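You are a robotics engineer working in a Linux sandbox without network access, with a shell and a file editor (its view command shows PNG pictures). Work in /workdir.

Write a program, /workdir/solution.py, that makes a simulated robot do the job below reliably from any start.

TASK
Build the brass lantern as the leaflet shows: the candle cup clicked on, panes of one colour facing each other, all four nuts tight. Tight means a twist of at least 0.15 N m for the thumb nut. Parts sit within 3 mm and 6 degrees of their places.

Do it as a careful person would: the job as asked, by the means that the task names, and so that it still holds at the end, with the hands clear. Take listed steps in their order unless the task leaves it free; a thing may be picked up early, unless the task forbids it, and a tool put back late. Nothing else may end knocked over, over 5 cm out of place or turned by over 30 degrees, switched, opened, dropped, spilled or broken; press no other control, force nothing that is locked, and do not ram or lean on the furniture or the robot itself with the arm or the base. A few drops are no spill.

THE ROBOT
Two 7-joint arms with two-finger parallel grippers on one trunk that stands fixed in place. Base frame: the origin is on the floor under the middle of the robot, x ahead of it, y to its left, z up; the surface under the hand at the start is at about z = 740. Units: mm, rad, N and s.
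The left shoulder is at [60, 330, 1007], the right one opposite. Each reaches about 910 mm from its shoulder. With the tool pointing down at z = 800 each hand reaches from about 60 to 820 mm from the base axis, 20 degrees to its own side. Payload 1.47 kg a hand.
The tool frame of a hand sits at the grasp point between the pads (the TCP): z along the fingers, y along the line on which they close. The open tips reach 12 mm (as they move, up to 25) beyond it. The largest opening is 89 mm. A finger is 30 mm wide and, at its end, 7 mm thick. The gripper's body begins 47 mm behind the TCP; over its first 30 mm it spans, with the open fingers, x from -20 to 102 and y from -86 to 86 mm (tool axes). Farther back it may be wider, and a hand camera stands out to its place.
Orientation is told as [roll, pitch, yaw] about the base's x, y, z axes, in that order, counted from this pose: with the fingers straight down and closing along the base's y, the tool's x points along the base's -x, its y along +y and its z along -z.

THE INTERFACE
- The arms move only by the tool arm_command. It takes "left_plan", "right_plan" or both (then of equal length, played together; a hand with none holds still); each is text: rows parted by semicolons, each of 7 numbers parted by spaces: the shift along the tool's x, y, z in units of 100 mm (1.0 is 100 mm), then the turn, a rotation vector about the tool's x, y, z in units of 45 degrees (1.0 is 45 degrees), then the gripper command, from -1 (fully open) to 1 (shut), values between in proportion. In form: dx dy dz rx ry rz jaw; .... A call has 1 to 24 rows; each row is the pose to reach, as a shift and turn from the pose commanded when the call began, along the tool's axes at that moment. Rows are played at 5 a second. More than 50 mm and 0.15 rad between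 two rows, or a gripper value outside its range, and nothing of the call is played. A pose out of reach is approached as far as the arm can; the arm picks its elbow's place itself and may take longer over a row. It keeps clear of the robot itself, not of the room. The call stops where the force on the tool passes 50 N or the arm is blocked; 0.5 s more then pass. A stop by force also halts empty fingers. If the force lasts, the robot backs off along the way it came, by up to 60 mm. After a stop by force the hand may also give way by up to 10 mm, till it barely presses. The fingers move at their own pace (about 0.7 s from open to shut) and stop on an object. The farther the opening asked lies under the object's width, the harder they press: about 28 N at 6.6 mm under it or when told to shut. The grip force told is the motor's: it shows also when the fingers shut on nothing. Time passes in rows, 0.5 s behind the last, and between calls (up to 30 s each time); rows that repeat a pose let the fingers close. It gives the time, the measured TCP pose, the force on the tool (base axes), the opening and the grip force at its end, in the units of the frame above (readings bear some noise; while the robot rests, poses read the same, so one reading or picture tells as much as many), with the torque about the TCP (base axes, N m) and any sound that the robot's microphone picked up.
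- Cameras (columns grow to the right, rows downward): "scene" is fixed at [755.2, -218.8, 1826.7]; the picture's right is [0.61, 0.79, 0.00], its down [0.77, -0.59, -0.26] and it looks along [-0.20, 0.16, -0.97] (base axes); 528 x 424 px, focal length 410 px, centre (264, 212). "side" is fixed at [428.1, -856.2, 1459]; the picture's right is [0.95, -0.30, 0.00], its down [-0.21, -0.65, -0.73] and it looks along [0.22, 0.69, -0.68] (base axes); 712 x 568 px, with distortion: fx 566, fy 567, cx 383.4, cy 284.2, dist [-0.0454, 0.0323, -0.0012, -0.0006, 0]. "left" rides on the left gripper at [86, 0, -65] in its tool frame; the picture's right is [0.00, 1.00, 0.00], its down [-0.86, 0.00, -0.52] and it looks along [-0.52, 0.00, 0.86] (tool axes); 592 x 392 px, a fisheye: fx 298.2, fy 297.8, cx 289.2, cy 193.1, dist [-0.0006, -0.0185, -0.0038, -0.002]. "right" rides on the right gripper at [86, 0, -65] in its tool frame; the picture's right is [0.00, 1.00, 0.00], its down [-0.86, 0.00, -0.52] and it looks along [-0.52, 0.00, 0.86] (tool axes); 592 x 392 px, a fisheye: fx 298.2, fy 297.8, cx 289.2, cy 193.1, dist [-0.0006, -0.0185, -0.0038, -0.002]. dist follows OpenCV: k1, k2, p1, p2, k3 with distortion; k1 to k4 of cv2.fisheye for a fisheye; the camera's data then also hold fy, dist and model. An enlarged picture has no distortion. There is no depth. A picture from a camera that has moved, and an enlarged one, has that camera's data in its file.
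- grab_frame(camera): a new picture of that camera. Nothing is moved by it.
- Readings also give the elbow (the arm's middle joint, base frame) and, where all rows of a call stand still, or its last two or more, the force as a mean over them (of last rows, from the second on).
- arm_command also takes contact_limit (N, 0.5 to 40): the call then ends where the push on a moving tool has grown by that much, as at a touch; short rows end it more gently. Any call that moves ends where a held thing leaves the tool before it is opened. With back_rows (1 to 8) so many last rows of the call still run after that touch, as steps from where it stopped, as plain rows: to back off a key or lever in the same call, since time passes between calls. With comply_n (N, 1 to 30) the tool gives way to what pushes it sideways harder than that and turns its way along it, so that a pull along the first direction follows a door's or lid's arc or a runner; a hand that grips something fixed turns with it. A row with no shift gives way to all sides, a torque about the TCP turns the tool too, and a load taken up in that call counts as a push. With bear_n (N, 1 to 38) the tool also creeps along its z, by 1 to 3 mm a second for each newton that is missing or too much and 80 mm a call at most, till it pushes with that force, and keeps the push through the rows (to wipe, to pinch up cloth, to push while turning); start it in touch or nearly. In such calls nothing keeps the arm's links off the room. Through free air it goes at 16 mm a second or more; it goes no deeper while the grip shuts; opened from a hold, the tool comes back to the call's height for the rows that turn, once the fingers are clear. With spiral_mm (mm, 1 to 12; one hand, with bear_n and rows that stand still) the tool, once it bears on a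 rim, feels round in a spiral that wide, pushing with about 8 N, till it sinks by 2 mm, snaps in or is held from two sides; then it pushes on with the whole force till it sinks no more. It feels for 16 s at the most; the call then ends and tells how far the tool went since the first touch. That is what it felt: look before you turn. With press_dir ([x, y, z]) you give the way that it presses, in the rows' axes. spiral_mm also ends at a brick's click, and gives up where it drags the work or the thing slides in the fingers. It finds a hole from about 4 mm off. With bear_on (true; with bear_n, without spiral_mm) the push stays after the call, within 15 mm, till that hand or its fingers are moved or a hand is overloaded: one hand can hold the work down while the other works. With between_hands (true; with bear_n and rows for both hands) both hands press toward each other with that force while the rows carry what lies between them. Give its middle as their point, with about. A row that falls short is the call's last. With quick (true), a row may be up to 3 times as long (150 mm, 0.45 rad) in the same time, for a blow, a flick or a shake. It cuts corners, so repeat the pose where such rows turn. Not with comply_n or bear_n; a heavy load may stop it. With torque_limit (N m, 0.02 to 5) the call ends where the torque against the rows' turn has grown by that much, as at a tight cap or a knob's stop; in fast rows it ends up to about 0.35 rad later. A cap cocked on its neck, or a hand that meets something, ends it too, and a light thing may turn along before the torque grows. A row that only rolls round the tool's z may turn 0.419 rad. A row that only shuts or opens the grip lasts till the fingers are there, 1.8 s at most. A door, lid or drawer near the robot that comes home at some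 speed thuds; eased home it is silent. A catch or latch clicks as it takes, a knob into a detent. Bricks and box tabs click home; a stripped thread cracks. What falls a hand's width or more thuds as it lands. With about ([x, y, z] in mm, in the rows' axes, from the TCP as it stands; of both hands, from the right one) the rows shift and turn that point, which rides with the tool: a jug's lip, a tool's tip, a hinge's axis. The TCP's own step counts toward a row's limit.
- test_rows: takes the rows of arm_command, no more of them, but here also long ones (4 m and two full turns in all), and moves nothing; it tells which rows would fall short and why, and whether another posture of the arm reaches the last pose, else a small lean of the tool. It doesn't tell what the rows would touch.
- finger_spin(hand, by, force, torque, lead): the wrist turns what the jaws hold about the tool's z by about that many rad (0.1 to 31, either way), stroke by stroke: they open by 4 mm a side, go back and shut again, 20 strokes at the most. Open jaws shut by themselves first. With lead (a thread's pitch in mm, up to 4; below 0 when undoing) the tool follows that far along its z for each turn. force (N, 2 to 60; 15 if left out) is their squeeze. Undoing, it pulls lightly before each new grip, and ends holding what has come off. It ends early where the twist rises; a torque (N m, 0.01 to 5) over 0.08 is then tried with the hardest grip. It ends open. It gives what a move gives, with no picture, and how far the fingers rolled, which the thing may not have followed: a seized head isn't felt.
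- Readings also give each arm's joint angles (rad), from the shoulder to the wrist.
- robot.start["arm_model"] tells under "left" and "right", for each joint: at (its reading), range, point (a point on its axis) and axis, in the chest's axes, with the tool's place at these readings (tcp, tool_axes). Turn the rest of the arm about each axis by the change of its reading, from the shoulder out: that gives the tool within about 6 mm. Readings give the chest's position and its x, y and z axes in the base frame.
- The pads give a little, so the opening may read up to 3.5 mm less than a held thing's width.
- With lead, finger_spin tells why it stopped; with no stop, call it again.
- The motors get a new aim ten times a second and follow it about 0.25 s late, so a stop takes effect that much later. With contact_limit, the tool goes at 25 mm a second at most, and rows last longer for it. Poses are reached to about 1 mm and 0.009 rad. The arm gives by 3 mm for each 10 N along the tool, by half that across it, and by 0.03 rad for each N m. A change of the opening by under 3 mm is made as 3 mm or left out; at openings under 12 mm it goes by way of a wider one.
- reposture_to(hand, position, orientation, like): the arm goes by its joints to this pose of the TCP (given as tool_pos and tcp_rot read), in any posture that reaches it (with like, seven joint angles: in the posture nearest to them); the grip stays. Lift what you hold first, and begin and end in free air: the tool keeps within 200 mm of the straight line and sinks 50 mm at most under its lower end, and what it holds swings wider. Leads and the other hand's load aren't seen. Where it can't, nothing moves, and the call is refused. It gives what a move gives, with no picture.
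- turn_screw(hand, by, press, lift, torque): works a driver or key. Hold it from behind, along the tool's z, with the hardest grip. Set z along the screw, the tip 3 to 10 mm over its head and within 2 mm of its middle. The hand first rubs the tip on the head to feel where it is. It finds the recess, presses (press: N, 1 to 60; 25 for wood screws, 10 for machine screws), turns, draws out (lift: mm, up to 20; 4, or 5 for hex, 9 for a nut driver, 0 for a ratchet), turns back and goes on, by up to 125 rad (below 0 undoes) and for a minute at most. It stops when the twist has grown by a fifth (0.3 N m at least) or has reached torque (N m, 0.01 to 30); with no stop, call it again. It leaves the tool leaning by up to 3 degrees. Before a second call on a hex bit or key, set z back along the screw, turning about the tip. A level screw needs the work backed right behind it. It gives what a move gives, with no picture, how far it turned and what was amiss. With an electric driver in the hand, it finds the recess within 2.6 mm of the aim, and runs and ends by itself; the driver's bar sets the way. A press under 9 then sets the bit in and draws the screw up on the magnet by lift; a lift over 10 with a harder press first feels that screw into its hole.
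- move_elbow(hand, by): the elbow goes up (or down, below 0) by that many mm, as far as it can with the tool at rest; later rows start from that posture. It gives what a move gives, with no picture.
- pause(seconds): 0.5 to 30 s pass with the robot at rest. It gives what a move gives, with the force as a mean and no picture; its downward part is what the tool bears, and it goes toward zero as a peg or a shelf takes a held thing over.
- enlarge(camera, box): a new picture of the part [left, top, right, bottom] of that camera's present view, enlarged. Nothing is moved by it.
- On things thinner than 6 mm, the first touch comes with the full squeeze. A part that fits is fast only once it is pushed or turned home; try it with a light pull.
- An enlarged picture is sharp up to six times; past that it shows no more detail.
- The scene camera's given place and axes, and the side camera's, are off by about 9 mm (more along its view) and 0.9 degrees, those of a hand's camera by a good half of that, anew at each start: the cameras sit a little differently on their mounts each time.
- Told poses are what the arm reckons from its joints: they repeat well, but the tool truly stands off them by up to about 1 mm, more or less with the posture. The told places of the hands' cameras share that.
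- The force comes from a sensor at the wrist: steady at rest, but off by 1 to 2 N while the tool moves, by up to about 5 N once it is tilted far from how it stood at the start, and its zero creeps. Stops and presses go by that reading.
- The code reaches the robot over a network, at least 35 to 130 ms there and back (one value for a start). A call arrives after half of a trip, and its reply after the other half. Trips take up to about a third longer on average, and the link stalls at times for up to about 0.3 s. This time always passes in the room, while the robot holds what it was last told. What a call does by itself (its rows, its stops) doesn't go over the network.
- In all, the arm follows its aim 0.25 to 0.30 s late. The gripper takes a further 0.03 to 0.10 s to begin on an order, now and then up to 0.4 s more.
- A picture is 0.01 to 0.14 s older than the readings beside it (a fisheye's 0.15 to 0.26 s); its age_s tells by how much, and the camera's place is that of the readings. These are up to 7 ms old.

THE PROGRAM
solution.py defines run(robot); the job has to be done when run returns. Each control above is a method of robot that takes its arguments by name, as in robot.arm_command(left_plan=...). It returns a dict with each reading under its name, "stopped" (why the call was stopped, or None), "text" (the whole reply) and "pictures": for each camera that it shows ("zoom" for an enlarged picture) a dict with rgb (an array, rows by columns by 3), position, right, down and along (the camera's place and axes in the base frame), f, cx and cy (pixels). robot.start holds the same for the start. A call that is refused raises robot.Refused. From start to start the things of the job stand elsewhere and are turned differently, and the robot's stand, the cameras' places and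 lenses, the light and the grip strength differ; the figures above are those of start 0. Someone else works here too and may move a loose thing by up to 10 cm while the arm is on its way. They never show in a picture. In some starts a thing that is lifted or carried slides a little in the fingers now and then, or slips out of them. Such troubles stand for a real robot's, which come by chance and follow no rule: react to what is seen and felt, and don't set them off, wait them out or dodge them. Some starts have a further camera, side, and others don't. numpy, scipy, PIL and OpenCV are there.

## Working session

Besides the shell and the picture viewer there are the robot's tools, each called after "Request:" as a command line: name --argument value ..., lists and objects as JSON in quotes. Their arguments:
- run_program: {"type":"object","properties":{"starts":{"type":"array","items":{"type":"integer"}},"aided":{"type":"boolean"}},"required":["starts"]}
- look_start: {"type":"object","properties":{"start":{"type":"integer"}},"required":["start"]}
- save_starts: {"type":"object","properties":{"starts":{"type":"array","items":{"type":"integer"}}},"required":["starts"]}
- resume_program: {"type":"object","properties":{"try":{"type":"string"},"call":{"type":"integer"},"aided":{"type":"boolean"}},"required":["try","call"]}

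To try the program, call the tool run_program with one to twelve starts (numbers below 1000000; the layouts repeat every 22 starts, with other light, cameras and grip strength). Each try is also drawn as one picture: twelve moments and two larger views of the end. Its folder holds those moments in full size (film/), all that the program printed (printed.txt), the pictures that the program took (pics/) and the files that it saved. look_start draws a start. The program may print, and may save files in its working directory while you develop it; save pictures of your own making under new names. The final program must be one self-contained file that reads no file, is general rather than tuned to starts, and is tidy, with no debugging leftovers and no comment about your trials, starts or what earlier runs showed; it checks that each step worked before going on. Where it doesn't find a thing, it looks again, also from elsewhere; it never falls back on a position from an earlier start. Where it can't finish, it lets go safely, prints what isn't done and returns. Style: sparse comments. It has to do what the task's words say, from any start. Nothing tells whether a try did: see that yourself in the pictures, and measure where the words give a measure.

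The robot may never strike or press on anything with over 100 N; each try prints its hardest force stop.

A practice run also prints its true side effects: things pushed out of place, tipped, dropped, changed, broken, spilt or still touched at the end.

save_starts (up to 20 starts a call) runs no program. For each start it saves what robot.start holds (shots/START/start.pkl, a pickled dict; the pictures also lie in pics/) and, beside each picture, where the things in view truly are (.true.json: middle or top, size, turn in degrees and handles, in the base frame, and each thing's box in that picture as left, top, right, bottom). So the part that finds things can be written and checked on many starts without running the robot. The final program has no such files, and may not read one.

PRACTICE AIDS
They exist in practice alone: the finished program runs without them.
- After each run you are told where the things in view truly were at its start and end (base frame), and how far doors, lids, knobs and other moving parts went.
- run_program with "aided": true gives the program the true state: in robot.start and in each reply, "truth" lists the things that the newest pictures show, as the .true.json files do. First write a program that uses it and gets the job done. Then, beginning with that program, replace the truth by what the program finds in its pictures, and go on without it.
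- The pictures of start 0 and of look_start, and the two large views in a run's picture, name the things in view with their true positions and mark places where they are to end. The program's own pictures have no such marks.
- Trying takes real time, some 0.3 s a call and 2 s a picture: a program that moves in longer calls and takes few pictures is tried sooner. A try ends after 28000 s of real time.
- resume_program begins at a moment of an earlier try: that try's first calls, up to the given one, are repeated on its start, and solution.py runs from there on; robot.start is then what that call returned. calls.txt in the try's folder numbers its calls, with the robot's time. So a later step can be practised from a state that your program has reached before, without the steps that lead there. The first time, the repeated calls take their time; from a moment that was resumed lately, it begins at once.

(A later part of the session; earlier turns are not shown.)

```bash
cd /workdir; sed -n 1,450p src/h_job.py
```

```text
# ---------------------------------------------------------------- the job

# The height over the table of each part's underside where it meets the lantern, and where it ends.
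HEIGHTS = {
    "cup": (33, FLOOR_Z), "candle": (51, 36), "post": (ROD_TOP_Z, FLOOR_Z), "panel": (POST_TOP_Z, FLOOR_Z),
    "pane": (POST_TOP_Z, FLOOR_Z + 36), "roof": (ROD_TOP_Z, POST_TOP_Z), "nut": (ROD_TOP_Z, ROOF_TOP_Z),
}
OVER_RODS = ROD_TOP_Z + 14
SIDES = [turn(Z, k * np.pi / 2) @ shift(y=50) for k in range(4)]
Step = namedtuple("Step", "kind colour place")
STEPS = ([Step("cup", "brass", np.eye(4)), Step("candle", "white", np.eye(4))]
         + [Step("post", "dark", shift(*rod)) for rod in RODS]
         + [Step("panel", "brass", side) for side in SIDES]
         + [Step("pane", colour, side) for colour, side in zip(("blue", "orange") * 2, SIDES)]
         + [Step("roof", "brass", np.eye(4))]
         + [Step("nut", "brass", shift(*rod)) for rod in RODS])
NUDGES = [(0, 0), (0, 0), (1.3, 0), (-1.3, 0), (0, 1.3), (0, -1.3)]
PITCH, TWIST = 1.0, 0.3
# With a safe grip on a panel the hand would meet the candle. So it slides this far alone, or its pane pushes it home.
PANEL_GAP = 8


def seats_of(step):
    return alike(step.kind, shift(z=HEIGHTS[step.kind][1]) @ step.place)


def fills(part, step):
    return part.kind == step.kind and part.seat is not None and norm((part.seat - step.place)[:2, 3]) < 1


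class Builder:
    def __init__(self, robot):
        self.robot, self.readings = robot, dict(robot.start)
        self.hands = [Hand(robot, name, self.readings) for name in ("left", "right")]
        self.parts, self.refuted, self.tries, self.misses = [], [], 0, 0
        self.outline = self.places = self.margins = self.site = None

    def loose(self, kind, colour=None):
        return [part for part in self.parts
                if part.kind == kind and part.seat is None and colour in (None, part.colour)]

    @property
    def foot(self):
        return self.loose("foot")[0]

    @property
    def built(self):
        return [part for part in self.parts if part.seat is not None]

    @property
    def undone(self):
        return [step for step in STEPS if not any(part.home and fills(part, step) for part in self.built)]

    @property
    def due(self):
        """The steps of the leaflet's first unfinished stage; their order is free."""
        undone = self.undone
        return [step for step in undone if step.kind == undone[0].kind]

    @property
    def slots(self):
        return [rack.pose @ shift(x, y, BOARD - TABLE) @ turn(Z, np.pi / 2) for rack in self.loose("rack") for x, y in HOLDERS]

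    @property
    def carrier(self):
        return next((hand for hand in self.hands if hand.load), None)

    def other(self, hand):
        return self.hands[hand is self.hands[0]]

    def besides(self, *parts):
        return [part for part in self.parts if part not in parts]

    # ------------------------------------------------------------ moving about

    def room(self, hand, T):
        others = self.besides(hand.load)
        gap = clearance(gripper_shape(round(max(hand.width, hand.opening))), T, others)
        return min(gap, clearance(hand.load.shape, T @ hand.in_hand, others)) if hand.load else gap

    def lifted(self, hand, T, level):
        """The pose raised till nothing of the hand or its load is under the level."""
        points = [apply(T, gripper_shape(round(hand.opening)).corners)]
        if hand.load:
            points.append(apply(T @ hand.in_hand, hand.load.shape.corners))
        return hand.within_reach(shift(z=max(level - np.vstack(points)[:, 2].min(), 0)) @ T)

    def on_own_side(self, hand, T):
        beyond = (self.foot.pose[1, 3] - apply(T, [(0, 0, 0), (0, 0, -247)])[:, 1]) * hand.side
        return beyond.max() < 90

    def park(self, hand):
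        if hand.role != "parked":
            self.travel(hand, tool_pose((350, 440 * hand.side, 1020), 0.5 * hand.side), "parked")

    def travel(self, hand, goal, role="working"):
        """Only one hand works over the table at a time."""
        other = self.other(hand)
        if role == "working" and not (other.role == "watching" and self.on_own_side(hand, goal)):
            self.park(other)
        hand.role = role
        if hand.wound(role == "working"):
            high = self.lifted(hand, hand.aim, 1000)
            if high[2, 3] > hand.aim[2, 3] + 10:
                self.check(hand, hand.move(high))
            self.check(hand, hand.unwind())
        self.check(hand, hand.move(*self.route(hand, goal), still=2))

    def route(self, hand, goal):
        """Poses that lead to the goal clear of all that is known. A load is carried no higher than it need be."""
        poses, heights = [hand.aim, *hand.path([goal], 35, 0.11)], []
        for T in poses:
            if hand.load and T is not poses[0] and T is not poses[-1]:
                T = shift(z=min(hand.aim[2, 3], goal[2, 3]) - T[2, 3]) @ T
            for level in range(800 if self.parts else 920, 1000, 20):
                high = self.lifted(hand, T, level)
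                if self.room(hand, high) > 13:
                    break
            heights.append(high[2, 3])
        heights = np.minimum(np.maximum.accumulate(heights), np.maximum.accumulate(heights[::-1])[::-1])
        poses = [hand.within_reach(shift(z=height - T[2, 3]) @ T) for T, height in zip(poses, maximum_filter1d(heights, 3))]
        return [T for T in poses if min(norm(T - hand.aim), norm(T - goal)) > 0.05] + [goal]

    def check(self, hand, stopped=None):
        part = hand.load
        if part:
            if stopped:
                hand.grip(0)
            part.pose = hand.pose @ hand.in_hand
            if hand.opening < 0.3 * hand.grasp.width:
                hand.load = None
                raise Mishap(f"the {part.kind} slipped out of the fingers", part)
        if stopped:
            raise Mishap(f"the {hand.name} hand was stopped: {stopped}")

    def feel(self, hand, goal, slow=(0,), force=4):
        """A straight move that ends at a touch; it goes slowly round the given distances from its end.

        Tells how far short of the goal the touch was."""
        way = goal[:3, 3] - hand.aim[:3, 3]
        left, poses = norm(way), []
        while left > 0 or not poses:
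            ahead = min([left - mark - 5 for mark in slow if left > mark - 4] + [40])
            left = max(left - max(ahead, 2.5), 0)
            poses.append(frame(goal[:3, 3] - unit(way) * left, goal[:3, :3]))
        hand.play(poses[:24], contact_limit=force)
        self.check(hand)
        return (goal[:3, 3] - hand.pose[:3, 3]) @ unit(way)

    def sink(self, hand, level, slow, force):
        return self.feel(hand, shift(z=level - hand.aim[2, 3]) @ hand.aim, slow, force)

    def withdraw(self, hand):
        """Straight up, till the hand and its load are clear of the lantern and of what else is near."""
        near = [part.corners[:, 2].max() for part in self.besides(hand.load)
                if norm((part.middle - hand.aim[:3, 3])[:2]) < part.shape.radius + 20]
        goal = self.lifted(hand, hand.aim, max(near + [BOARD + 20]) + 14)
        if norm(goal - hand.aim) > 1:
            self.check(hand, hand.move(goal, stride=20 if hand.load else 30, still=2))

    # ------------------------------------------------------------ looking

    def look_from(self, hand, T, detail=None):
        for _ in range(10):
            T = hand.within_reach(T)
            if not self.parts or self.room(hand, T) > 25:
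                break
            T = shift(z=20) @ T
        self.travel(hand, T)
        return hand.picture(detail, 15)

    def tour(self, hand, turned=0):
        return [self.look_from(hand, viewpoint(at, swing + turned, raised)) for at, swing, raised in VIEWPOINTS[hand.name]]

    def look_round(self, point, swings=(-100, -35, 35, 100), detail=None):
        hand = self.carrier or min(self.hands, key=lambda hand: norm(point - hand.shoulder) - 80 * (hand.role == "working"))
        hand.width = hand.width if hand.load else WIDEST
        bearing = hand.bearing(frame(point)) / DEG
        return [self.look_from(hand, viewpoint(point, bearing + swing, 20 - abs(swing) / 7, 270), detail) for swing in swings]

    def lacking(self, kind, colour):
        return STOCK[kind, colour] - sum((part.kind, part.colour) == (kind, colour) for part in self.parts)

    def missing(self):
        return [Part(*sort) for sort in STOCK if self.lacking(*sort)]

    def take_stock(self):
        views = []
        for hand in self.hands:
            own = self.tour(hand)
            hand.mount = calibrate(own, hand.lens)
            for view in own:
                view.pose = view.told @ hand.mount
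            hand.table = table_colour(own)
            for view in own:
                view.table = hand.table
            views += own
        survey = Survey(views, WORK_AREA)
        self.outline = survey.table_outline()
        self.register(survey)
        self.places, self.margins = survey.table_top(self.outline, self.parts)
        self.search(views)

    def register(self, survey, after_mishap=False):
        """Forgets the loose parts that the survey doesn't show in their places, and finds the missing ones."""
        for part in self.besides(self.carrier and self.carrier.load, *self.built):
            views = survey.showing(part.middle, 420)
            if len(views) < 2:
                continue
            if part.kind == "foot":
                self.find_lantern(survey)
            elif not self.refit(part, views, (2.5, 1.5, 1), 0.3):
                self.parts.remove(part)
        doubtful = []
        for sample in self.missing():
            count = self.lacking(sample.kind, sample.colour)
            found = survey.find(sample, count + (sample.kind in LOOKALIKES), self.parts, self.outline)
            if after_mishap and sample.kind in HEIGHTS:
                former = [part for part in self.refuted[-1:] if part.kind == sample.kind]
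                found += survey.tumbled(sample, found[:3] + former, self.parts, self.outline)
                found += self.on_lantern(sample, survey.showing(self.foot.middle))
            elif sample.kind not in LOOKALIKES:
                self.admit([part for part in found if part.score > 0.55])
            doubtful += found
        for _ in range(12):
            doubtful = sorted(filter(self.wanted, doubtful), key=lambda part: -part.score)
            if doubtful:
                rivals = [part for part in doubtful if norm(part.middle - doubtful[0].middle) < doubtful[0].shape.radius]
                doubtful = [part for part in doubtful if part not in rivals]
                self.admit(self.inspect(rivals))

    def inspect(self, rivals):
        """The sightings of one place that enlarged pictures bear out; one that has led to a mishap counts for less."""
        views = self.look_round(rivals[0].middle, (-70, 0, 70), np.vstack([part.corners for part in rivals]))
        for part in rivals:
            self.refit(part, views, (2.5, 1.5, 1, 0.6), 0)
            part.score -= 0.04 * (part.propped + sum(norm(old.middle - part.middle) < 5 for old in self.refuted))
        return [part for part in rivals if part.score > 0.33]

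    def on_lantern(self, sample, views):
        """Brass parts in a seat or lying on the foot or the roof, where their colour doesn't give them away."""
        if sample.colour != "brass" or len(views) < 3:
            return []
        lantern = self.lantern
        views = [view.ignoring(lantern.shape, lantern.pose) for view in views]
        base = self.foot.pose @ shift(z=ROOF_TOP_Z if sample.kind == "nut" else FLOOR_Z)
        fits = [sample.at(base @ shift(*0.6 * rod) @ pose).fit(views, self.parts, (11, 11, 0.5, 1, 1, 4)).search(3)
                for rod in RODS for pose in rests(sample) if sample.kind != "roof"]
        fits = [sample.at(fit.pose).fit(views, self.parts, (2, 2, 2, 5, 5, 4)).search(2, 600).search(1.2, 400).refine()
                for fit in sorted(fits, key=lambda fit: -fit.score)[:10]]
        fits += [self.seat_fit(sample, seats_of(step)[0], views) for step in self.due if step.kind == sample.kind]
        found = [sample.at(fit.pose) for fit in fits]
        for part, fit in zip(found, fits):
            part.score, part.propped = fit.score + 0.15, True
        return [part for part in found if part.score > 0.4]

    def wanted(self, part):
        return self.lacking(part.kind, part.colour) and not any(overlap(part, old) for old in self.parts)

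    def admit(self, found):
        for part in filter(self.wanted, sorted(found, key=lambda part: -part.score)):
            slot = self.slot_of(part)
            if slot is not None:
                part.pose, part.propped = slot, False
            self.parts.append(part)
            if part.propped:
                self.note_seat(part)

    def note_seat(self, part):
        """A part may have fallen into a place of its own."""
        entry, height = HEIGHTS[part.kind]
        for step, pose in product(self.due, part.twins):
            seat = min(seats_of(step), key=lambda seat: norm(rotvec(inv(self.foot.pose @ seat) @ pose)))
            offset = inv(self.foot.pose @ seat) @ pose
            if (step[:2] == (part.kind, part.colour) and norm(offset[:2, 3]) < 3 and norm(rotvec(offset)) < 0.2
                    and offset[2, 3] < entry - height - 3):
                self.seat(part, seat, pose)

    def seat(self, part, seat, pose):
        rise = (pose - self.foot.pose @ seat)[2, 3]
        part.seat, part.rise = seat, rise * (rise > 2.5 + PANEL_GAP * (part.kind == "panel"))
        part.pose = self.foot.pose @ shift(z=part.rise) @ seat

    def seat_fit(self, part, seat, views):
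        """The best fit of the part in the seat, at any height."""
        entry, height = HEIGHTS[part.kind]
        fits = [part.at(self.foot.pose @ shift(z=rise) @ seat).fit(views, self.besides(part), (0.5, 0.5, 1.5, 0.3, 0.3, 1))
                for rise in np.arange(0, entry - height - 2, 4)]
        if fits[0].search(1, 200).refine().score > 0.45 and part.kind != "nut":
            return fits[0]
        return max([fits[0]] + [fit.search(1, 200).refine() for fit in fits[1:]], key=lambda fit: fit.score)

    def seen_in(self, part, seat, views):
        """Whether the views show the part in the seat; notes how far down it is."""
        fit = self.seat_fit(part, seat, views)
        if fit.score > 0.25:
            self.seat(part, seat, fit.pose)
        return fit.score > 0.25

    def slot_of(self, part):
        """The pose in which a sheet that is in a slot of the rack would stand straight."""
        for slot in self.slots if part.kind in SHEETS else ():
            for k, stance in enumerate(part.stances if norm((part.middle - slot[:3, 3])[:2]) < 40 else ()):
                offset = inv(slot) @ part.pose @ inv(stance)
                along, across, up = apply(offset, 7 * Z) - 7 * Z
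                if norm(rotvec(offset)) < 0.24 and norm([along * (k % 2 == 0), across, up]) < 8:
                    return slot @ shift(x=along * (k % 2)) @ stance
        return None

    def search(self, views):
        """Looks over the whole table again, from other places, while parts are missing."""
        for turned in (25, -25):
            if self.missing() and not self.carrier:
                views = views[-11:] + [view for hand in self.hands for view in self.tour(hand, turned)]
                self.register(Survey(views, WORK_AREA), bool(self.loose("foot")))

    def refit(self, part, views, reaches, least):
        """Corrects a loose part's pose, if the views show it near there."""
        slot, others = self.slot_of(part), self.besides(part)
        if slot is not None:
            straight = part.at(slot)
            base = frame((*straight.middle[:2], BOARD + 7)) @ turn(Z, heading(slot[:3, 1]) + np.pi / 2)
            seen = straight.fit(views, others, (1 + 1.5 * abs(slot[2, 0]), 0.4, 0.4, 4, 0.3, 0.3), base)
            seen.search(reaches[0]).refine(reaches[1:])
        elif part.propped:
            seen = part.fit(views, others, (2, 2, 1.5, 2, 2, 2)).search(reaches[0]).refine(reaches[1:])
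            seen.score -= 0.03 * max(sunk(part.at(seen.pose), others) - 2.5, 0)
        else:
            rolled = [part.at(frame(part.middle) @ pose) for pose in rests(part)] if part.kind in LOOKALIKES else []
            seen = likeliest([part.at(part.pose), *rolled], views, others, reaches)
        part.score, part.pose = seen.score, seen.pose if seen.score > least else part.pose
        return seen.score > least

    def sight_rack(self, view, slot):
        """Measures the rack's place near a slot; tells by how much it was off."""
        rack = self.loose("rack")[0]
        fit = rack.fit([view], self.parts, (2, 2, 0.3, 0.05, 0.05, 0.5), frame(slot[:3, 3])).search(1.5).refine()
        if fit.score < 0.25:
            raise Mishap("the rack is not where it was", rack)
        change, rack.pose = fit.pose @ inv(rack.pose), fit.pose
        return change

    def sight(self, hand, part):
        """Brings a part's pose up to date from a close picture."""
        if part.seat is not None:
            return self.sight_lantern(hand.picture(self.foot.corners))
        slot = self.slot_of(part)
        view = hand.picture(part.corners, 22 if slot is None else 45)
        if slot is not None:
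            part.pose = self.sight_rack(view, slot) @ slot
        if not self.refit(part, [view], (2, 1.3, 0.8, 0.5), 0.4 if slot is None else 0.25):
            raise Mishap(f"the {part.kind} is not where it was", part)
        if part.kind == "candle" and self.wick_sign(view, part.flipped) > self.wick_sign(view, part.pose):
            part.pose = part.flipped

    def wick_sign(self, view, pose):
        """Over 0 if the view shows a wick on a candle in that pose, under 0 if it shows that there is none."""
        fit = Part("wick", "white", pose).fit([view], self.parts, (0.5, 0.5, 0.5, 0, 0, 0)).search(0.6, 400)
        return sum(e.agreement(0.1).sum() - 0.2 * len(e.index) for e, _ in fit.edges(100))

    def sight_thread(self, hand, seat):
        """The roof has play on the rods, so a nut is aimed by its own rod."""
        rod = Part("thread", "brass", self.foot.pose @ shift(*seat[:2, 3]))
        fit = rod.fit([hand.picture(rod.corners, 25)], self.parts, (1.2, 1.2, 0.3, 0, 0, 0)).search(1).refine()
        if fit.score > 0.25:
            self.foot.pose = fit.pose @ shift(*-seat[:2, 3])

    @property
    def lantern(self):
        shape = merged([(self.foot.shape, np.eye(4))] + [(part.shape, shift(z=part.rise) @ part.seat) for part in self.built])
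        return Part("lantern", "brass", upright(self.foot.pose, 100), shape)

    def lantern_in(self, views):
        """The foot's pose as the views show it, with all that is on it."""
        fit = self.lantern.fit(views, self.besides(self.foot, *self.built), (2.5, 2.5, 1.2, 0.3, 0.3, 1.5))
        if fit.search(2).refine().score < 0.3:
            raise Mishap("the lantern is not where it was", self.foot)
        return fit.pose

    def sight_lantern(self, *views):
        self.foot.pose = self.lantern_in(views)
        for part in self.built:
            part.pose = self.foot.pose @ shift(z=part.rise) @ part.seat

    def find_lantern(self, survey):
        try:
            self.sight_lantern(*survey.showing(self.foot.middle))
        except Mishap:
            for found in survey.find(self.lantern, 1, self.besides(self.foot, *self.built), self.outline):
                turned = heading(found.pose[:3, 0]) - heading(self.foot.pose[:3, 0])
                self.foot.pose = found.pose @ turn(Z, wrap(turned, np.pi / 2) - turned)
                self.sight_lantern(*survey.showing(self.foot.middle))

    def tied(self, view):
        """The view, shifted so that it shows the lantern where another view did."""
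        view.pose = self.foot.pose @ inv(self.lantern_in([view])) @ view.pose
        return view

    def sight_load(self, views, hand):
        """Measures how the part lies in the fingers."""
        part, tool = hand.load, views[0].tool
        part.pose = tool @ hand.in_hand
        near, far = (part.fit(views, self.built, spread, tool @ shift(z=12)).search(spread[0]).search(1.5).refine()
                     for spread in ((1.5, 0.15, 3, 0.3, 1.5, 0.4), (5, 0.2, 8, 0.5, 6, 0.6)))
        fit = far if far.score > near.score + 0.05 else near
        if fit.score < 0.2:
            raise Mishap(f"the {part.kind} is not seen in the fingers")
        part.pose, hand.grasp = fit.pose, hand.grasp._replace(pose=inv(fit.pose) @ tool)

    def second_view(self, hand, points):
        """The other hand's view of the lantern, from across the first hand's line of sight."""
        other = self.other(hand)
        poses = lookouts(other, self.foot.pose)
        along = abs(unit(((poses @ LENS)[:, :3, 3] - self.foot.middle) * [1, 1, 0]) @ hand.aim[:3, 0])
        away = norm(poses[:, :3, 3] - other.aim[:3, 3], axis=1)
        spines = [apply(T, np.outer(np.arange(0, 301, 50), -Z)) for T in (hand.aim, *poses)]
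        apart = np.array([cdist(spines[0], spine).min() for spine in spines[1:]])
        best = (other.strain(poses) + 2 * np.maximum(along - 0.75, 0) + np.minimum(away, 30) / 200
                + np.maximum(240 - apart, 0) / 40).argmin()
        if away[best] > 20:
            self.travel(other, poses[best], "watching")
        view = other.picture(points)
        view.fingers.append((gripper_shape(round(hand.opening)), hand.pose))
        return view

    # ------------------------------------------------------------ picking and placing

    def easiest(self, part, targets, rises, **wishes):
        """The (hand, grasp, target) that takes the part to one of the targets most easily, or None."""
        ways, first = [], part.pose
        for hand, part.pose in [(hand, first) for hand in self.hands if hand.load is part] or product(self.hands, part.twins):
            way = plan(hand, part, targets, rises, self.parts, tries=self.tries, **wishes)
            if way:
                ways.append((way[0] + 0.1 * (hand.role != "working"), part.pose, (hand, *way[1:])))
        _, part.pose, way = min(ways, key=lambda way: way[0], default=(0, first, None))
        return way

    def take(self, part, choose):
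        """Grips the part by the grasp that choose gives; tells the hand and the part's target."""
        for _ in range(3):
            way = choose()
            if not way:
                raise NoWay(f"no grasp suits the {part.kind}", part)
            hand, grasp, target = way
            if hand.load:
                return hand, target
            hand.width = grasp.opening
            self.travel(hand, part.gripped @ grasp.pose @ shift(z=-HOVER))
            self.sight(hand, part)
            goal = part.gripped @ grasp.pose
```

```bash
cd /workdir; sed -n 451,900p src/h_job.py
```

```text
            change = inv(hand.aim) @ goal @ shift(z=-HOVER)
            if norm(change[:3, 3]) < 12 and norm(rotvec(change)) < 0.17 and approach_room(grasp.opening, goal, self.parts) > 1.5:
                break
        else:
            raise Mishap(f"the {part.kind}'s pose is unclear", part)
        hand.tare = hand.read("force")[2]
        self.check(hand, hand.move(goal @ shift(z=-40)))
        if self.feel(hand, goal, (0, 20)) > 4:
            hand.move(goal @ shift(z=-HOVER))
            raise Mishap(f"the fingers met something beside the {part.kind}", part)
        if part.kind in SHEETS and grasp.width > 5:
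            grasp = self.reach_round_edges(hand, part, grasp)
        if not max(0.55 * grasp.width, grasp.width - 3.5) < hand.grip(0) < grasp.width + 1.8:
            hand.grip(grasp.opening)
            hand.move(goal @ shift(z=-HOVER))
            raise Mishap(f"the fingers missed the {part.kind}", part)
        hand.load, part.seat, part.propped = part, None, False
        hand.grasp = Grasp(grasp.pose, hand.opening, released(grasp.width, grasp.opening))
        return hand, target

    def reach_round_edges(self, hand, part, grasp):
        """Feels for what a flat sheet lies on, so that the fingertips just skim it as they shut."""
        growth = shift(z=tip_depth(grasp.width) - tip_depth(grasp.opening))
        inward = part.pose[:3, 1] * np.sign(part.pose[:3, 1] @ hand.aim[:3, 2])
        self.feel(hand, frame(7 * inward) @ hand.aim @ growth, (0, 8), 3)
        hand.move(frame(-0.2 * inward) @ hand.pose @ inv(growth))
        return grasp._replace(pose=inv(part.pose) @ hand.pose)

    def lift(self, hand):
        """Raises the load off the ground; if it is too heavy, it has caught on something and is put back."""
        part, start = hand.load, hand.aim
        if part.corners[:, 2].min() < BOARD + LIFT - 10:
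            self.check(hand, hand.move(shift(z=LIFT) @ start, stride=15))
            if hand.tare - hand.read("force")[2] > (6.5 if part.kind == "roof" else 4):
                self.feel(hand, start, (0, 10), 10)
                self.let_go(hand)
                raise Mishap(f"the {part.kind} is caught on something", part)

    def let_go(self, hand):
        self.check(hand)
        hand.load = None
        hand.grip(hand.grasp.opening)
        self.withdraw(hand)

    def free_room(self, part, heights):
        """How far each place on the table is from the other parts that stand higher than it."""
        points = np.vstack([apply(other.pose, other.shape.hull) for other in self.besides(part)])
        room = np.zeros(len(heights))
        for height in np.unique(heights):
            tree = cKDTree(points[points[:, 2] > height + 5, :2])
            room[heights == height] = tree.query(self.places[heights == height, :2])[0]
        return room

    def discomfort(self, part, hands):
        """How badly each place on the table suits the part, and whether it is flat, free and in reach."""
        heights = ground(self.places, self.parts)
        size = part.shape.radius + 10
        flat = np.all([ground(self.places + step, self.parts) == heights for step in polygon(size, 0, 8)], 0)
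        track = np.linspace(self.foot.pose[:2, 3], self.site, 8)
        room = np.minimum(self.free_room(part, heights), cKDTree(track).query(self.places[:, :2])[0] - 95)
        far = np.min([norm((self.places - hand.shoulder)[:, :2], axis=1) for hand in hands], 0)
        cost = (2 * np.maximum(abs(far - 590) - 50, 0) + norm(self.places - part.middle, axis=1) / 4
                + 3 * np.maximum(size + 50 - room, 0) + 5 * np.maximum(size + 35 - self.margins, 0))
        return cost, flat & (room > min(size, 50)) & (self.margins > min(size, 50)) & (far < 690)

    def spots(self, part, hands):
        """A few places from which one of the hands can take the part."""
        cost, usable = self.discomfort(part, hands)
        found = []
        while len(found) < 5 and usable.any():
            place = self.places[usable][cost[usable].argmin()]
            found.append(np.r_[place[:2], ground([place], self.parts)])
            usable &= norm(self.places - place, axis=1) > 40
        return found

    def ready(self, part, pose, hands):
        """Whether a hand could reach in over the end of the lying part, as it must to stand it up."""
        axis = pose[:3, 0 if part.kind in SHEETS else 2]
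        place = apply(pose, part.shape.middle if part.kind in SHEETS else HOLDS[part.kind][0].place[:3, 3])
        picks = [tool_pose(place + 25 * Z, heading(axis) + flip, 50 * DEG * np.cross(Z, axis)) for flip in (0, np.pi)]
        opening = 88 if part.kind in SHEETS else 40
        return any(min(hand.strain(T) for hand in hands) < 1.5 and clearance(gripper_shape(opening), T, self.besides(part)) > 8
                   for T in picks)

    def havens(self, part, hands):
        """Groups of poses, with their costs, in which the part can be left for one of the hands; the best first."""
        spots = list(enumerate(self.spots(part, hands)))
        if part.kind in SHEETS:
            others = [other for other in self.besides(part) if other.kind not in TRAYS]
            slots = [(slot, min(norm(slot[:3, 3] - hand.shoulder) for hand in hands) / 200) for slot in self.slots
                     if clearance(SHAPES["pane"], shift(z=14) @ slot, others) > 6]
            yield [(slot @ stance, cost) for slot, cost in slots for stance in part.stances[::4]]
            if self.slot_of(part) is None:
                yield [(slot @ stance, cost) for slot, cost in slots for stance in part.stances[1::2]]
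        else:
            yield [(frame(spot) @ resting(part, 0, yaw), 0.1 * rank) for rank, spot in spots for yaw in range(0, 360, 15)]
        lying = [(frame(spot) @ resting(part, 90, yaw), 0.1 * rank) for rank, spot in spots for yaw in range(0, 360, 20)]
        lying = [(pose, cost + 2 * (not self.ready(part, pose, hands))) for pose, cost in lying]
        for drop in (0, 6):
            yield [(shift(z=drop) @ pose @ turn(Z, roll), cost) for pose, cost in lying for roll in (0, np.pi)]

    def way_aside(self, part, hands, seats):
        for group in self.havens(part, hands):
            while group:
                targets, extra = zip(*group)
                way = self.easiest(part, targets, (28,), extra=extra)
                if not way:
                    break
                moved, trial = part.at(way[2]), copy(self)
                trial.parts = [moved, *self.besides(part)]
                if (not seats or self.slot_of(moved) is None or trial.way_in(moved, seats)
                        or moved.pose[2, 2] < 0.5 and trial.way_aside(moved, hands, seats)):
                    return way
                group = [(pose, cost) for pose, cost in group if norm(part.at(pose).middle - moved.middle) > 1]
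        return None

    def set_aside(self, part, hands, seats=None):
        """Leaves the part where one of the hands can take it anew; in a slot only if it gets to a seat from there."""
        hand, target = self.take(part, lambda: self.way_aside(part, hands, seats))
        self.lift(hand)
        self.travel(hand, shift(z=28) @ target @ hand.grasp.pose)
        view = hand.picture(np.vstack([part.corners, part.at(target).corners]), 20)
        if hand.grasp.width > 5:
            with suppress(Mishap):
                self.sight_load([view], hand)
        slotted = self.slot_of(part.at(target)) is not None
        if slotted:
            target = frame(self.nudge(hand)) @ self.sight_rack(view, target) @ target
        self.check(hand, hand.move(shift(z=20) @ target @ hand.grasp.pose))
        if self.sink(hand, hand.aim[2, 3] - 24, (4, 18), 4 + 3 * slotted) > 11 and self.misses % 4 < 3:
            self.misses += 1
            raise Mishap(f"the {part.kind} met something on its way down")
        self.let_go(hand)
        self.misses = 0

    def shove(self, part):
        """Pushes a part that the fingers can't get round towards the open."""
        costs, tree = self.discomfort(part, self.hands)[0], cKDTree(self.places[:, :2])
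        options = []
        for hand, first, step, strain in pushes(self.hands, part, self.parts):
            place = tree.query((part.middle + step)[:2])[1]
            if self.margins[place] > 45:
                options.append((strain + costs[place] / 40 + 0.3 * self.tries * RANDOM.random(), hand, first, step))
        if not options:
            raise Mishap(f"the {part.kind} can't be gripped or pushed", part)
        _, hand, first, step = min(options, key=lambda option: option[0])
        hand.width = 0
        self.travel(hand, shift(z=40) @ first)
        if part.kind in SHEETS:
            self.feel(hand, shift(z=-6) @ first, (5, 14), 3)
            hand.play([frame(step * t) @ hand.aim for t in np.linspace(0, 1, 24)], bear_n=6, comply_n=12)
        elif self.feel(hand, first, (0, 15), 3) < 6:
            hand.move(frame(step + 6 * unit(step) + 0.3 * Z) @ hand.aim, stride=8, contact_limit=8)
        self.withdraw(hand)
        raise Mishap(f"the {part.kind} had to be pushed free", part)

    def nudge(self, hand):
        """A small level shift, another one after each miss."""
        return hand.aim[:3, :2] @ NUDGES[self.misses % len(NUDGES)] * [1, 1, 0]

    # ------------------------------------------------------------ building

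    def secure_nuts(self):
        """Moves the nuts that lie on the brink of the board, from where they could roll off the table."""
        self.put_down()
        for nut in sorted(self.loose("nut"), key=lambda nut: nut.middle[0]):
            under = ground(nut.middle + polygon(14, 0, 8), self.parts)
            if np.ptp(under) > 0 and nut.middle[2] > TABLE + 17 and nut.pose[2, 2] < 0.95:
                with suppress(NoWay):
                    self.set_aside(nut, self.hands)

    def choose_site(self):
        """The place for the foot that both arms reach best."""
        far = np.max([norm((self.places - hand.shoulder)[:, :2], axis=1) for hand in self.hands], 0)
        room = self.free_room(self.foot, self.places[:, 2]) * (ground(self.places, self.parts) == TABLE)
        cost = far + 10 * np.maximum(82 - self.margins, 0) + 12 * np.maximum(110 - room, 0)
        self.site = self.places[cost.argmin(), :2]

    def fetch_foot(self):
        """Slides the foot to its site by a rod."""
        foot = self.foot
        for _ in range(4):
            way = np.r_[self.site - foot.pose[:2, 3], 0]
            if norm(way) < 15:
                return
            rod = max(RODS, key=lambda rod: foot.pose[:3, :2] @ rod @ way)
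            lead = foot.pose[:3, :2] @ rod
            angle = wrap(heading(lead) - heading(way))
            swung = 2 * np.arctan(np.tan(angle / 2) * np.exp(-norm(way) / 200)) - angle
            pull = frame(way + rot(Z * swung) @ lead - lead)
            options = []
            for hand, quarter, pitch in product(self.hands, range(4), (0, 10, 20, 30)):
                grasp = tool_pose((*rod, 124), quarter * np.pi / 2) @ turn(Y, pitch * DEG) @ shift(z=-12)
                T = foot.pose @ grasp
                cost = sum(hand.strain(P) for P in (T, T @ shift(z=-80), pull @ T)) + 0.1 * (hand.role != "working")
                options.append((cost, hand, grasp))
            _, hand, grasp = min(options, key=lambda option: option[0])
            hand.width = 30
            self.travel(hand, foot.pose @ grasp @ shift(z=-75))
            self.sight_lantern(hand.picture(foot.corners))
            self.check(hand, hand.move(foot.pose @ grasp @ shift(z=-55)))
            if self.feel(hand, foot.pose @ grasp, ()) > 4 or not 5 < hand.grip(0) < 9:
                raise Mishap("the fingers missed the rod", foot)
            stopped = hand.move(shift(z=1) @ pull @ hand.aim, stride=14)
            hand.grip(30)
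            pivot = hand.pose @ inv(grasp) @ shift(*rod, 124)
            self.check(hand, hand.move(hand.aim @ shift(z=-75), still=2))
            view = hand.picture()
            guesses = [foot.at(shift(*pivot[:2, 3], TABLE) @ turn(Z, heading(foot.pose[:3, 0]) + extra * DEG) @ shift(*-rod))
                       for extra in range(-50, 51, 4)]
            foot.pose = likeliest(guesses, [view], self.besides(foot), (3, 2, 1)).pose
            self.sight_lantern(view)
            self.check(hand, stopped)

    def height_over(self, part, seat):
        """How far over the seat the part is; infinite if it isn't in line with it."""
        offset = inv(self.foot.pose @ seat) @ part.pose
        return offset[2, 3] if norm(offset[:2, 3]) < 3 and offset[2, 2] > 0.99 else np.inf

    def measure(self, hand):
        """Measures the lantern and the load over it, from two sides."""
        part = hand.load
        points = np.vstack([part.corners, self.foot.corners])
        own, second = hand.picture(points, 12), self.second_view(hand, points)
        if part.kind == "roof":
            # The roof hides the lantern from its own hand, so it is the roof that ties the views together.
            self.sight_load([own], hand)
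            seen = part.fit([second], self.built, (2, 2, 2, 0.3, 0.3, 0.3)).search(2).refine().pose
            second.pose = part.pose @ inv(seen) @ second.pose
            self.sight_lantern(own, second)
        else:
            self.sight_lantern(own)
            self.sight_load([own, self.tied(second)], hand)

    def line_up(self, hand, seat, depth):
        """Brings the load to just over the mouth of its seat."""
        def over(rise):
            return self.foot.pose @ shift(z=rise) @ seat @ hand.grasp.pose

        self.travel(hand, over(OVER_RODS - seat[2, 3]))
        self.measure(hand)
        if seat[2, 3] + depth < POST_TOP_Z:
            self.check(hand, hand.move(over(OVER_RODS - seat[2, 3]), still=0))
            self.check(hand, hand.move(over(depth + 14), contact_limit=4, still=2))
            self.sight_lantern(hand.picture(self.foot.corners[self.foot.corners[:, 2] < TABLE + 40], 12))
        elif hand.load.kind == "nut":
            self.sight_thread(hand, seat)
        self.check(hand, hand.move(frame(self.nudge(hand)) @ over(depth + 7), stride=20))

    def thread(self, hand, seat, depth):
        """Starts a sheet into its grooves. A corner that catches turns it almost unfelt, so it is looked at."""
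        self.sink(hand, hand.aim[2, 3] - 18, (4, 11), 7)
        self.measure(hand)
        corners = apply(inv(self.foot.pose @ seat) @ hand.load.pose, [(-42.5, 0, 0), (42.5, 0, 0)])
        if corners[:, 2].max() > depth - 3 or np.ptp(corners[:, 2]) > 5 or self.height_over(hand.load, seat) > depth:
            self.misses += 1
            raise Mishap(f"the {hand.load.kind} didn't enter its grooves")

    def lower(self, hand, seat, depth, gap):
        """Lowers the load into its seat, whose mouth is depth over it, or to the gap over it."""
        home, kind = hand.pose[2, 3] - (hand.load.pose - self.foot.pose @ seat)[2, 3], hand.load.kind
        first = gap or {"nut": 5, "candle": 2}.get(kind, 4)
        for _ in range(4):
            short = first + self.sink(hand, home + first, (depth - first,), 20 if kind == "candle" else 12)
            if not first + 3 < short < depth - 4 or kind == "nut":
                break
            hand.move(frame(0.15 * hand.read("force") * [1, 1, 0] + 2 * Z) @ hand.aim, still=0)
        if short > depth - 4:
            self.misses += 1
            raise Mishap(f"the {kind} didn't go in")
        if not gap and short < 6:
            self.sink(hand, home - 5, (0, 8), 5)

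    def click_on(self, hand):
        for force in (30, 38):
            hand.play([shift(z=-2 * k) @ hand.aim for k in range(1, 16)], contact_limit=force)
            if "snap" in self.readings["text"] or self.feel(hand, shift(z=7) @ hand.aim, (0, 5), 3) > 2:
                return
        raise Mishap("the cup didn't click on")

    def screw_down(self, hand, seat):
        lowest = (self.foot.pose @ seat)[2, 3] + 34
        hand.load, hand.width = None, hand.grasp.opening
        for _ in range(7):
            if hand.aim[2, 3] < lowest and hand.opening > hand.grasp.width + 4:
                self.check(hand, hand.move(shift(z=lowest + 2 - hand.aim[2, 3]) @ hand.aim))
            if "twist" in (hand.act("finger_spin", by=16, lead=PITCH, torque=TWIST)["stopped"] or ""):
                return True
        return False

    def confirm(self, hand, part, seat):
        """Looks whether the part is in its seat, and how far down."""
        points = np.vstack([part.corners, self.foot.corners])
        views = [] if part.kind == "roof" else [hand.picture(points, 12)]
        return self.seen_in(part, seat, [self.tied(view) for view in views + [self.second_view(hand, points)]])

    def candidates(self):
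        """The parts that could go in next, the most urgent first."""
        begun = [part for part in self.built if not part.home]
        if self.carrier or begun:
            return [self.carrier.load] if self.carrier else begun
        wanted = {step[:2] for step in self.due}
        if not any(self.loose(*sort) for sort in wanted):
            self.search([])
        return sorted((part for sort in wanted for part in self.loose(*sort)), key=lambda part: (
            not part.propped, self.slot_of(part) is None, min(norm(part.middle - hand.shoulder) for hand in self.hands)))

    def way_in(self, part, seats):
        """The (hand, grasp, (seat, gap)) that takes the part to within the gap of one of the seats, or None.

        A sheet that can only be held aslant is started into its grooves and slides the rest of the way."""
        entry, height = HEIGHTS[part.kind]
        gaps = [(PANEL_GAP * (part.kind == "panel"), 0.7)]
        if part.kind in SHEETS and part.seat is None:
            gaps += [(entry - height - started, 0.45) for started in (30, 18)]
        for gap, steep in gaps:
            base = self.foot.pose @ shift(z=gap)
            way = self.easiest(part, [base @ seat for seat in seats], (OVER_RODS - height - gap,),
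                               allowed=from_above if part.kind == "nut" else lambda poses: poses[:, 2, 2] < -steep)
            if way:
                return way[0], way[1], (inv(base) @ way[2], gap)
        return None

    def fetch(self, part, seats):
        """Takes the part by a grasp that lets it go into its seat, after setting it down another way if need be."""
        for _ in range(3):
            try:
                return self.take(part, lambda: self.way_in(part, seats))
            except NoWay:
                if part.seat is not None:
                    raise
                top = self.foot.pose @ tool_pose((*seats[0][:2, 3], OVER_RODS + 2 * part.shape.middle[2] + 10), 0)
                hands = sorted(self.hands, key=lambda hand: -hand.posture(top)[0])
                self.set_aside(part, hands if hands[1].posture(top)[0] > 15 else hands[:1], seats)
        return self.take(part, lambda: self.way_in(part, seats))

    def put_in(self, part, seats):
        """Takes the part into its seat as far as one grasp allows; tells whether it is home."""
        kind, depth = part.kind, HEIGHTS[part.kind][0] - seats[0][2, 3]
        begun = part.seat is not None
        hand, (seat, gap) = self.fetch(part, [part.seat] if begun else seats)
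        if not begun:
            self.lift(hand)
            self.line_up(hand, seat, depth)
            if kind in SHEETS:
                self.thread(hand, seat, depth)
        self.lower(hand, seat, depth, gap)
        if kind == "cup":
            self.click_on(hand)
        part.fast = kind != "nut" or self.screw_down(hand, seat)
        self.let_go(hand)
        if not self.confirm(hand, part, seat):
            raise Mishap(f"the {kind} is not in its place", part)
        return part.home

    def fit_next(self):
        parts = self.candidates()
        for part in parts:
            step = next(step for step in self.due if step.colour == part.colour and (part.seat is None or fills(part, step)))
            try:
                if not any(self.put_in(part, seats_of(step)) for _ in range(2)):
                    raise Mishap(f"the {part.kind} is not home")
                return
            except NoWay:
                if self.carrier or part.seat is not None:
                    raise
        if not parts:
            raise Mishap(f"no {self.due[0].kind} is to be found")
        self.shove(parts[self.tries % len(parts)])

    def recover(self, mishap):
        for hand in sorted(self.hands, key=lambda hand: hand.role == "working"):
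            if hand.role == "watching" and self.tries > 2:
                self.park(hand)
            if hand.role == "working":
                if not hand.load and hand.width == 0:
                    hand.grip(hand.grasp.opening if hand.grasp else 30)
                self.withdraw(hand)
        part = mishap.part
        if part:
            views = self.look_round(part.middle)
            if part.kind in HEIGHTS and part in self.besides(self.carrier and self.carrier.load):
                if part.seat is None or not self.seen_in(part, part.seat, views):
                    self.parts.remove(part)
                    self.refuted.append(part)
            self.register(Survey(views, WORK_AREA), True)
            if self.lacking(part.kind, part.colour):
                self.search(views)
        if self.tries % 8 == 7:
            self.put_down()

    def persist(self, step, *arguments):
        """Does the step, and tries again after each mishap."""
        trouble, self.misses = None, 0
        for self.tries in range(20):
            try:
                if trouble:
                    self.recover(trouble)
                return step(*arguments)
            except Mishap as mishap:
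                trouble = mishap
        raise trouble

    def build(self):
        self.take_stock()
        if not self.loose("foot"):
            raise Mishap("the foot is not to be found")
        self.choose_site()
        self.persist(self.secure_nuts)
        self.persist(self.fetch_foot)
        while self.undone:
            self.persist(self.fit_next)

    def put_down(self):
        if self.carrier:
            self.set_aside(self.carrier.load, self.hands)

    def stand_clear(self):
        for hand in sorted(self.hands, key=lambda hand: hand.role != "working"):
            self.park(hand)


def from_above(poses):
    return (poses[:, 2, 2] < -0.998) & (poses[:, 2, 3] > 31) & (abs(poses[:, :2, 3]).max(1) < 2.5)


def run(robot):
    builder = Builder(robot)
    for stage in (builder.build, lambda: builder.persist(builder.put_down), lambda: builder.persist(builder.stand_clear)):
        try:
            stage()
        except (Mishap, robot.Refused) as trouble:
            print(f"Gave up: {trouble}.")
    left = [step.kind for step in builder.undone]
    print(f"Not fitted: {', '.join(left)}." if left else "The lantern is built.")
```

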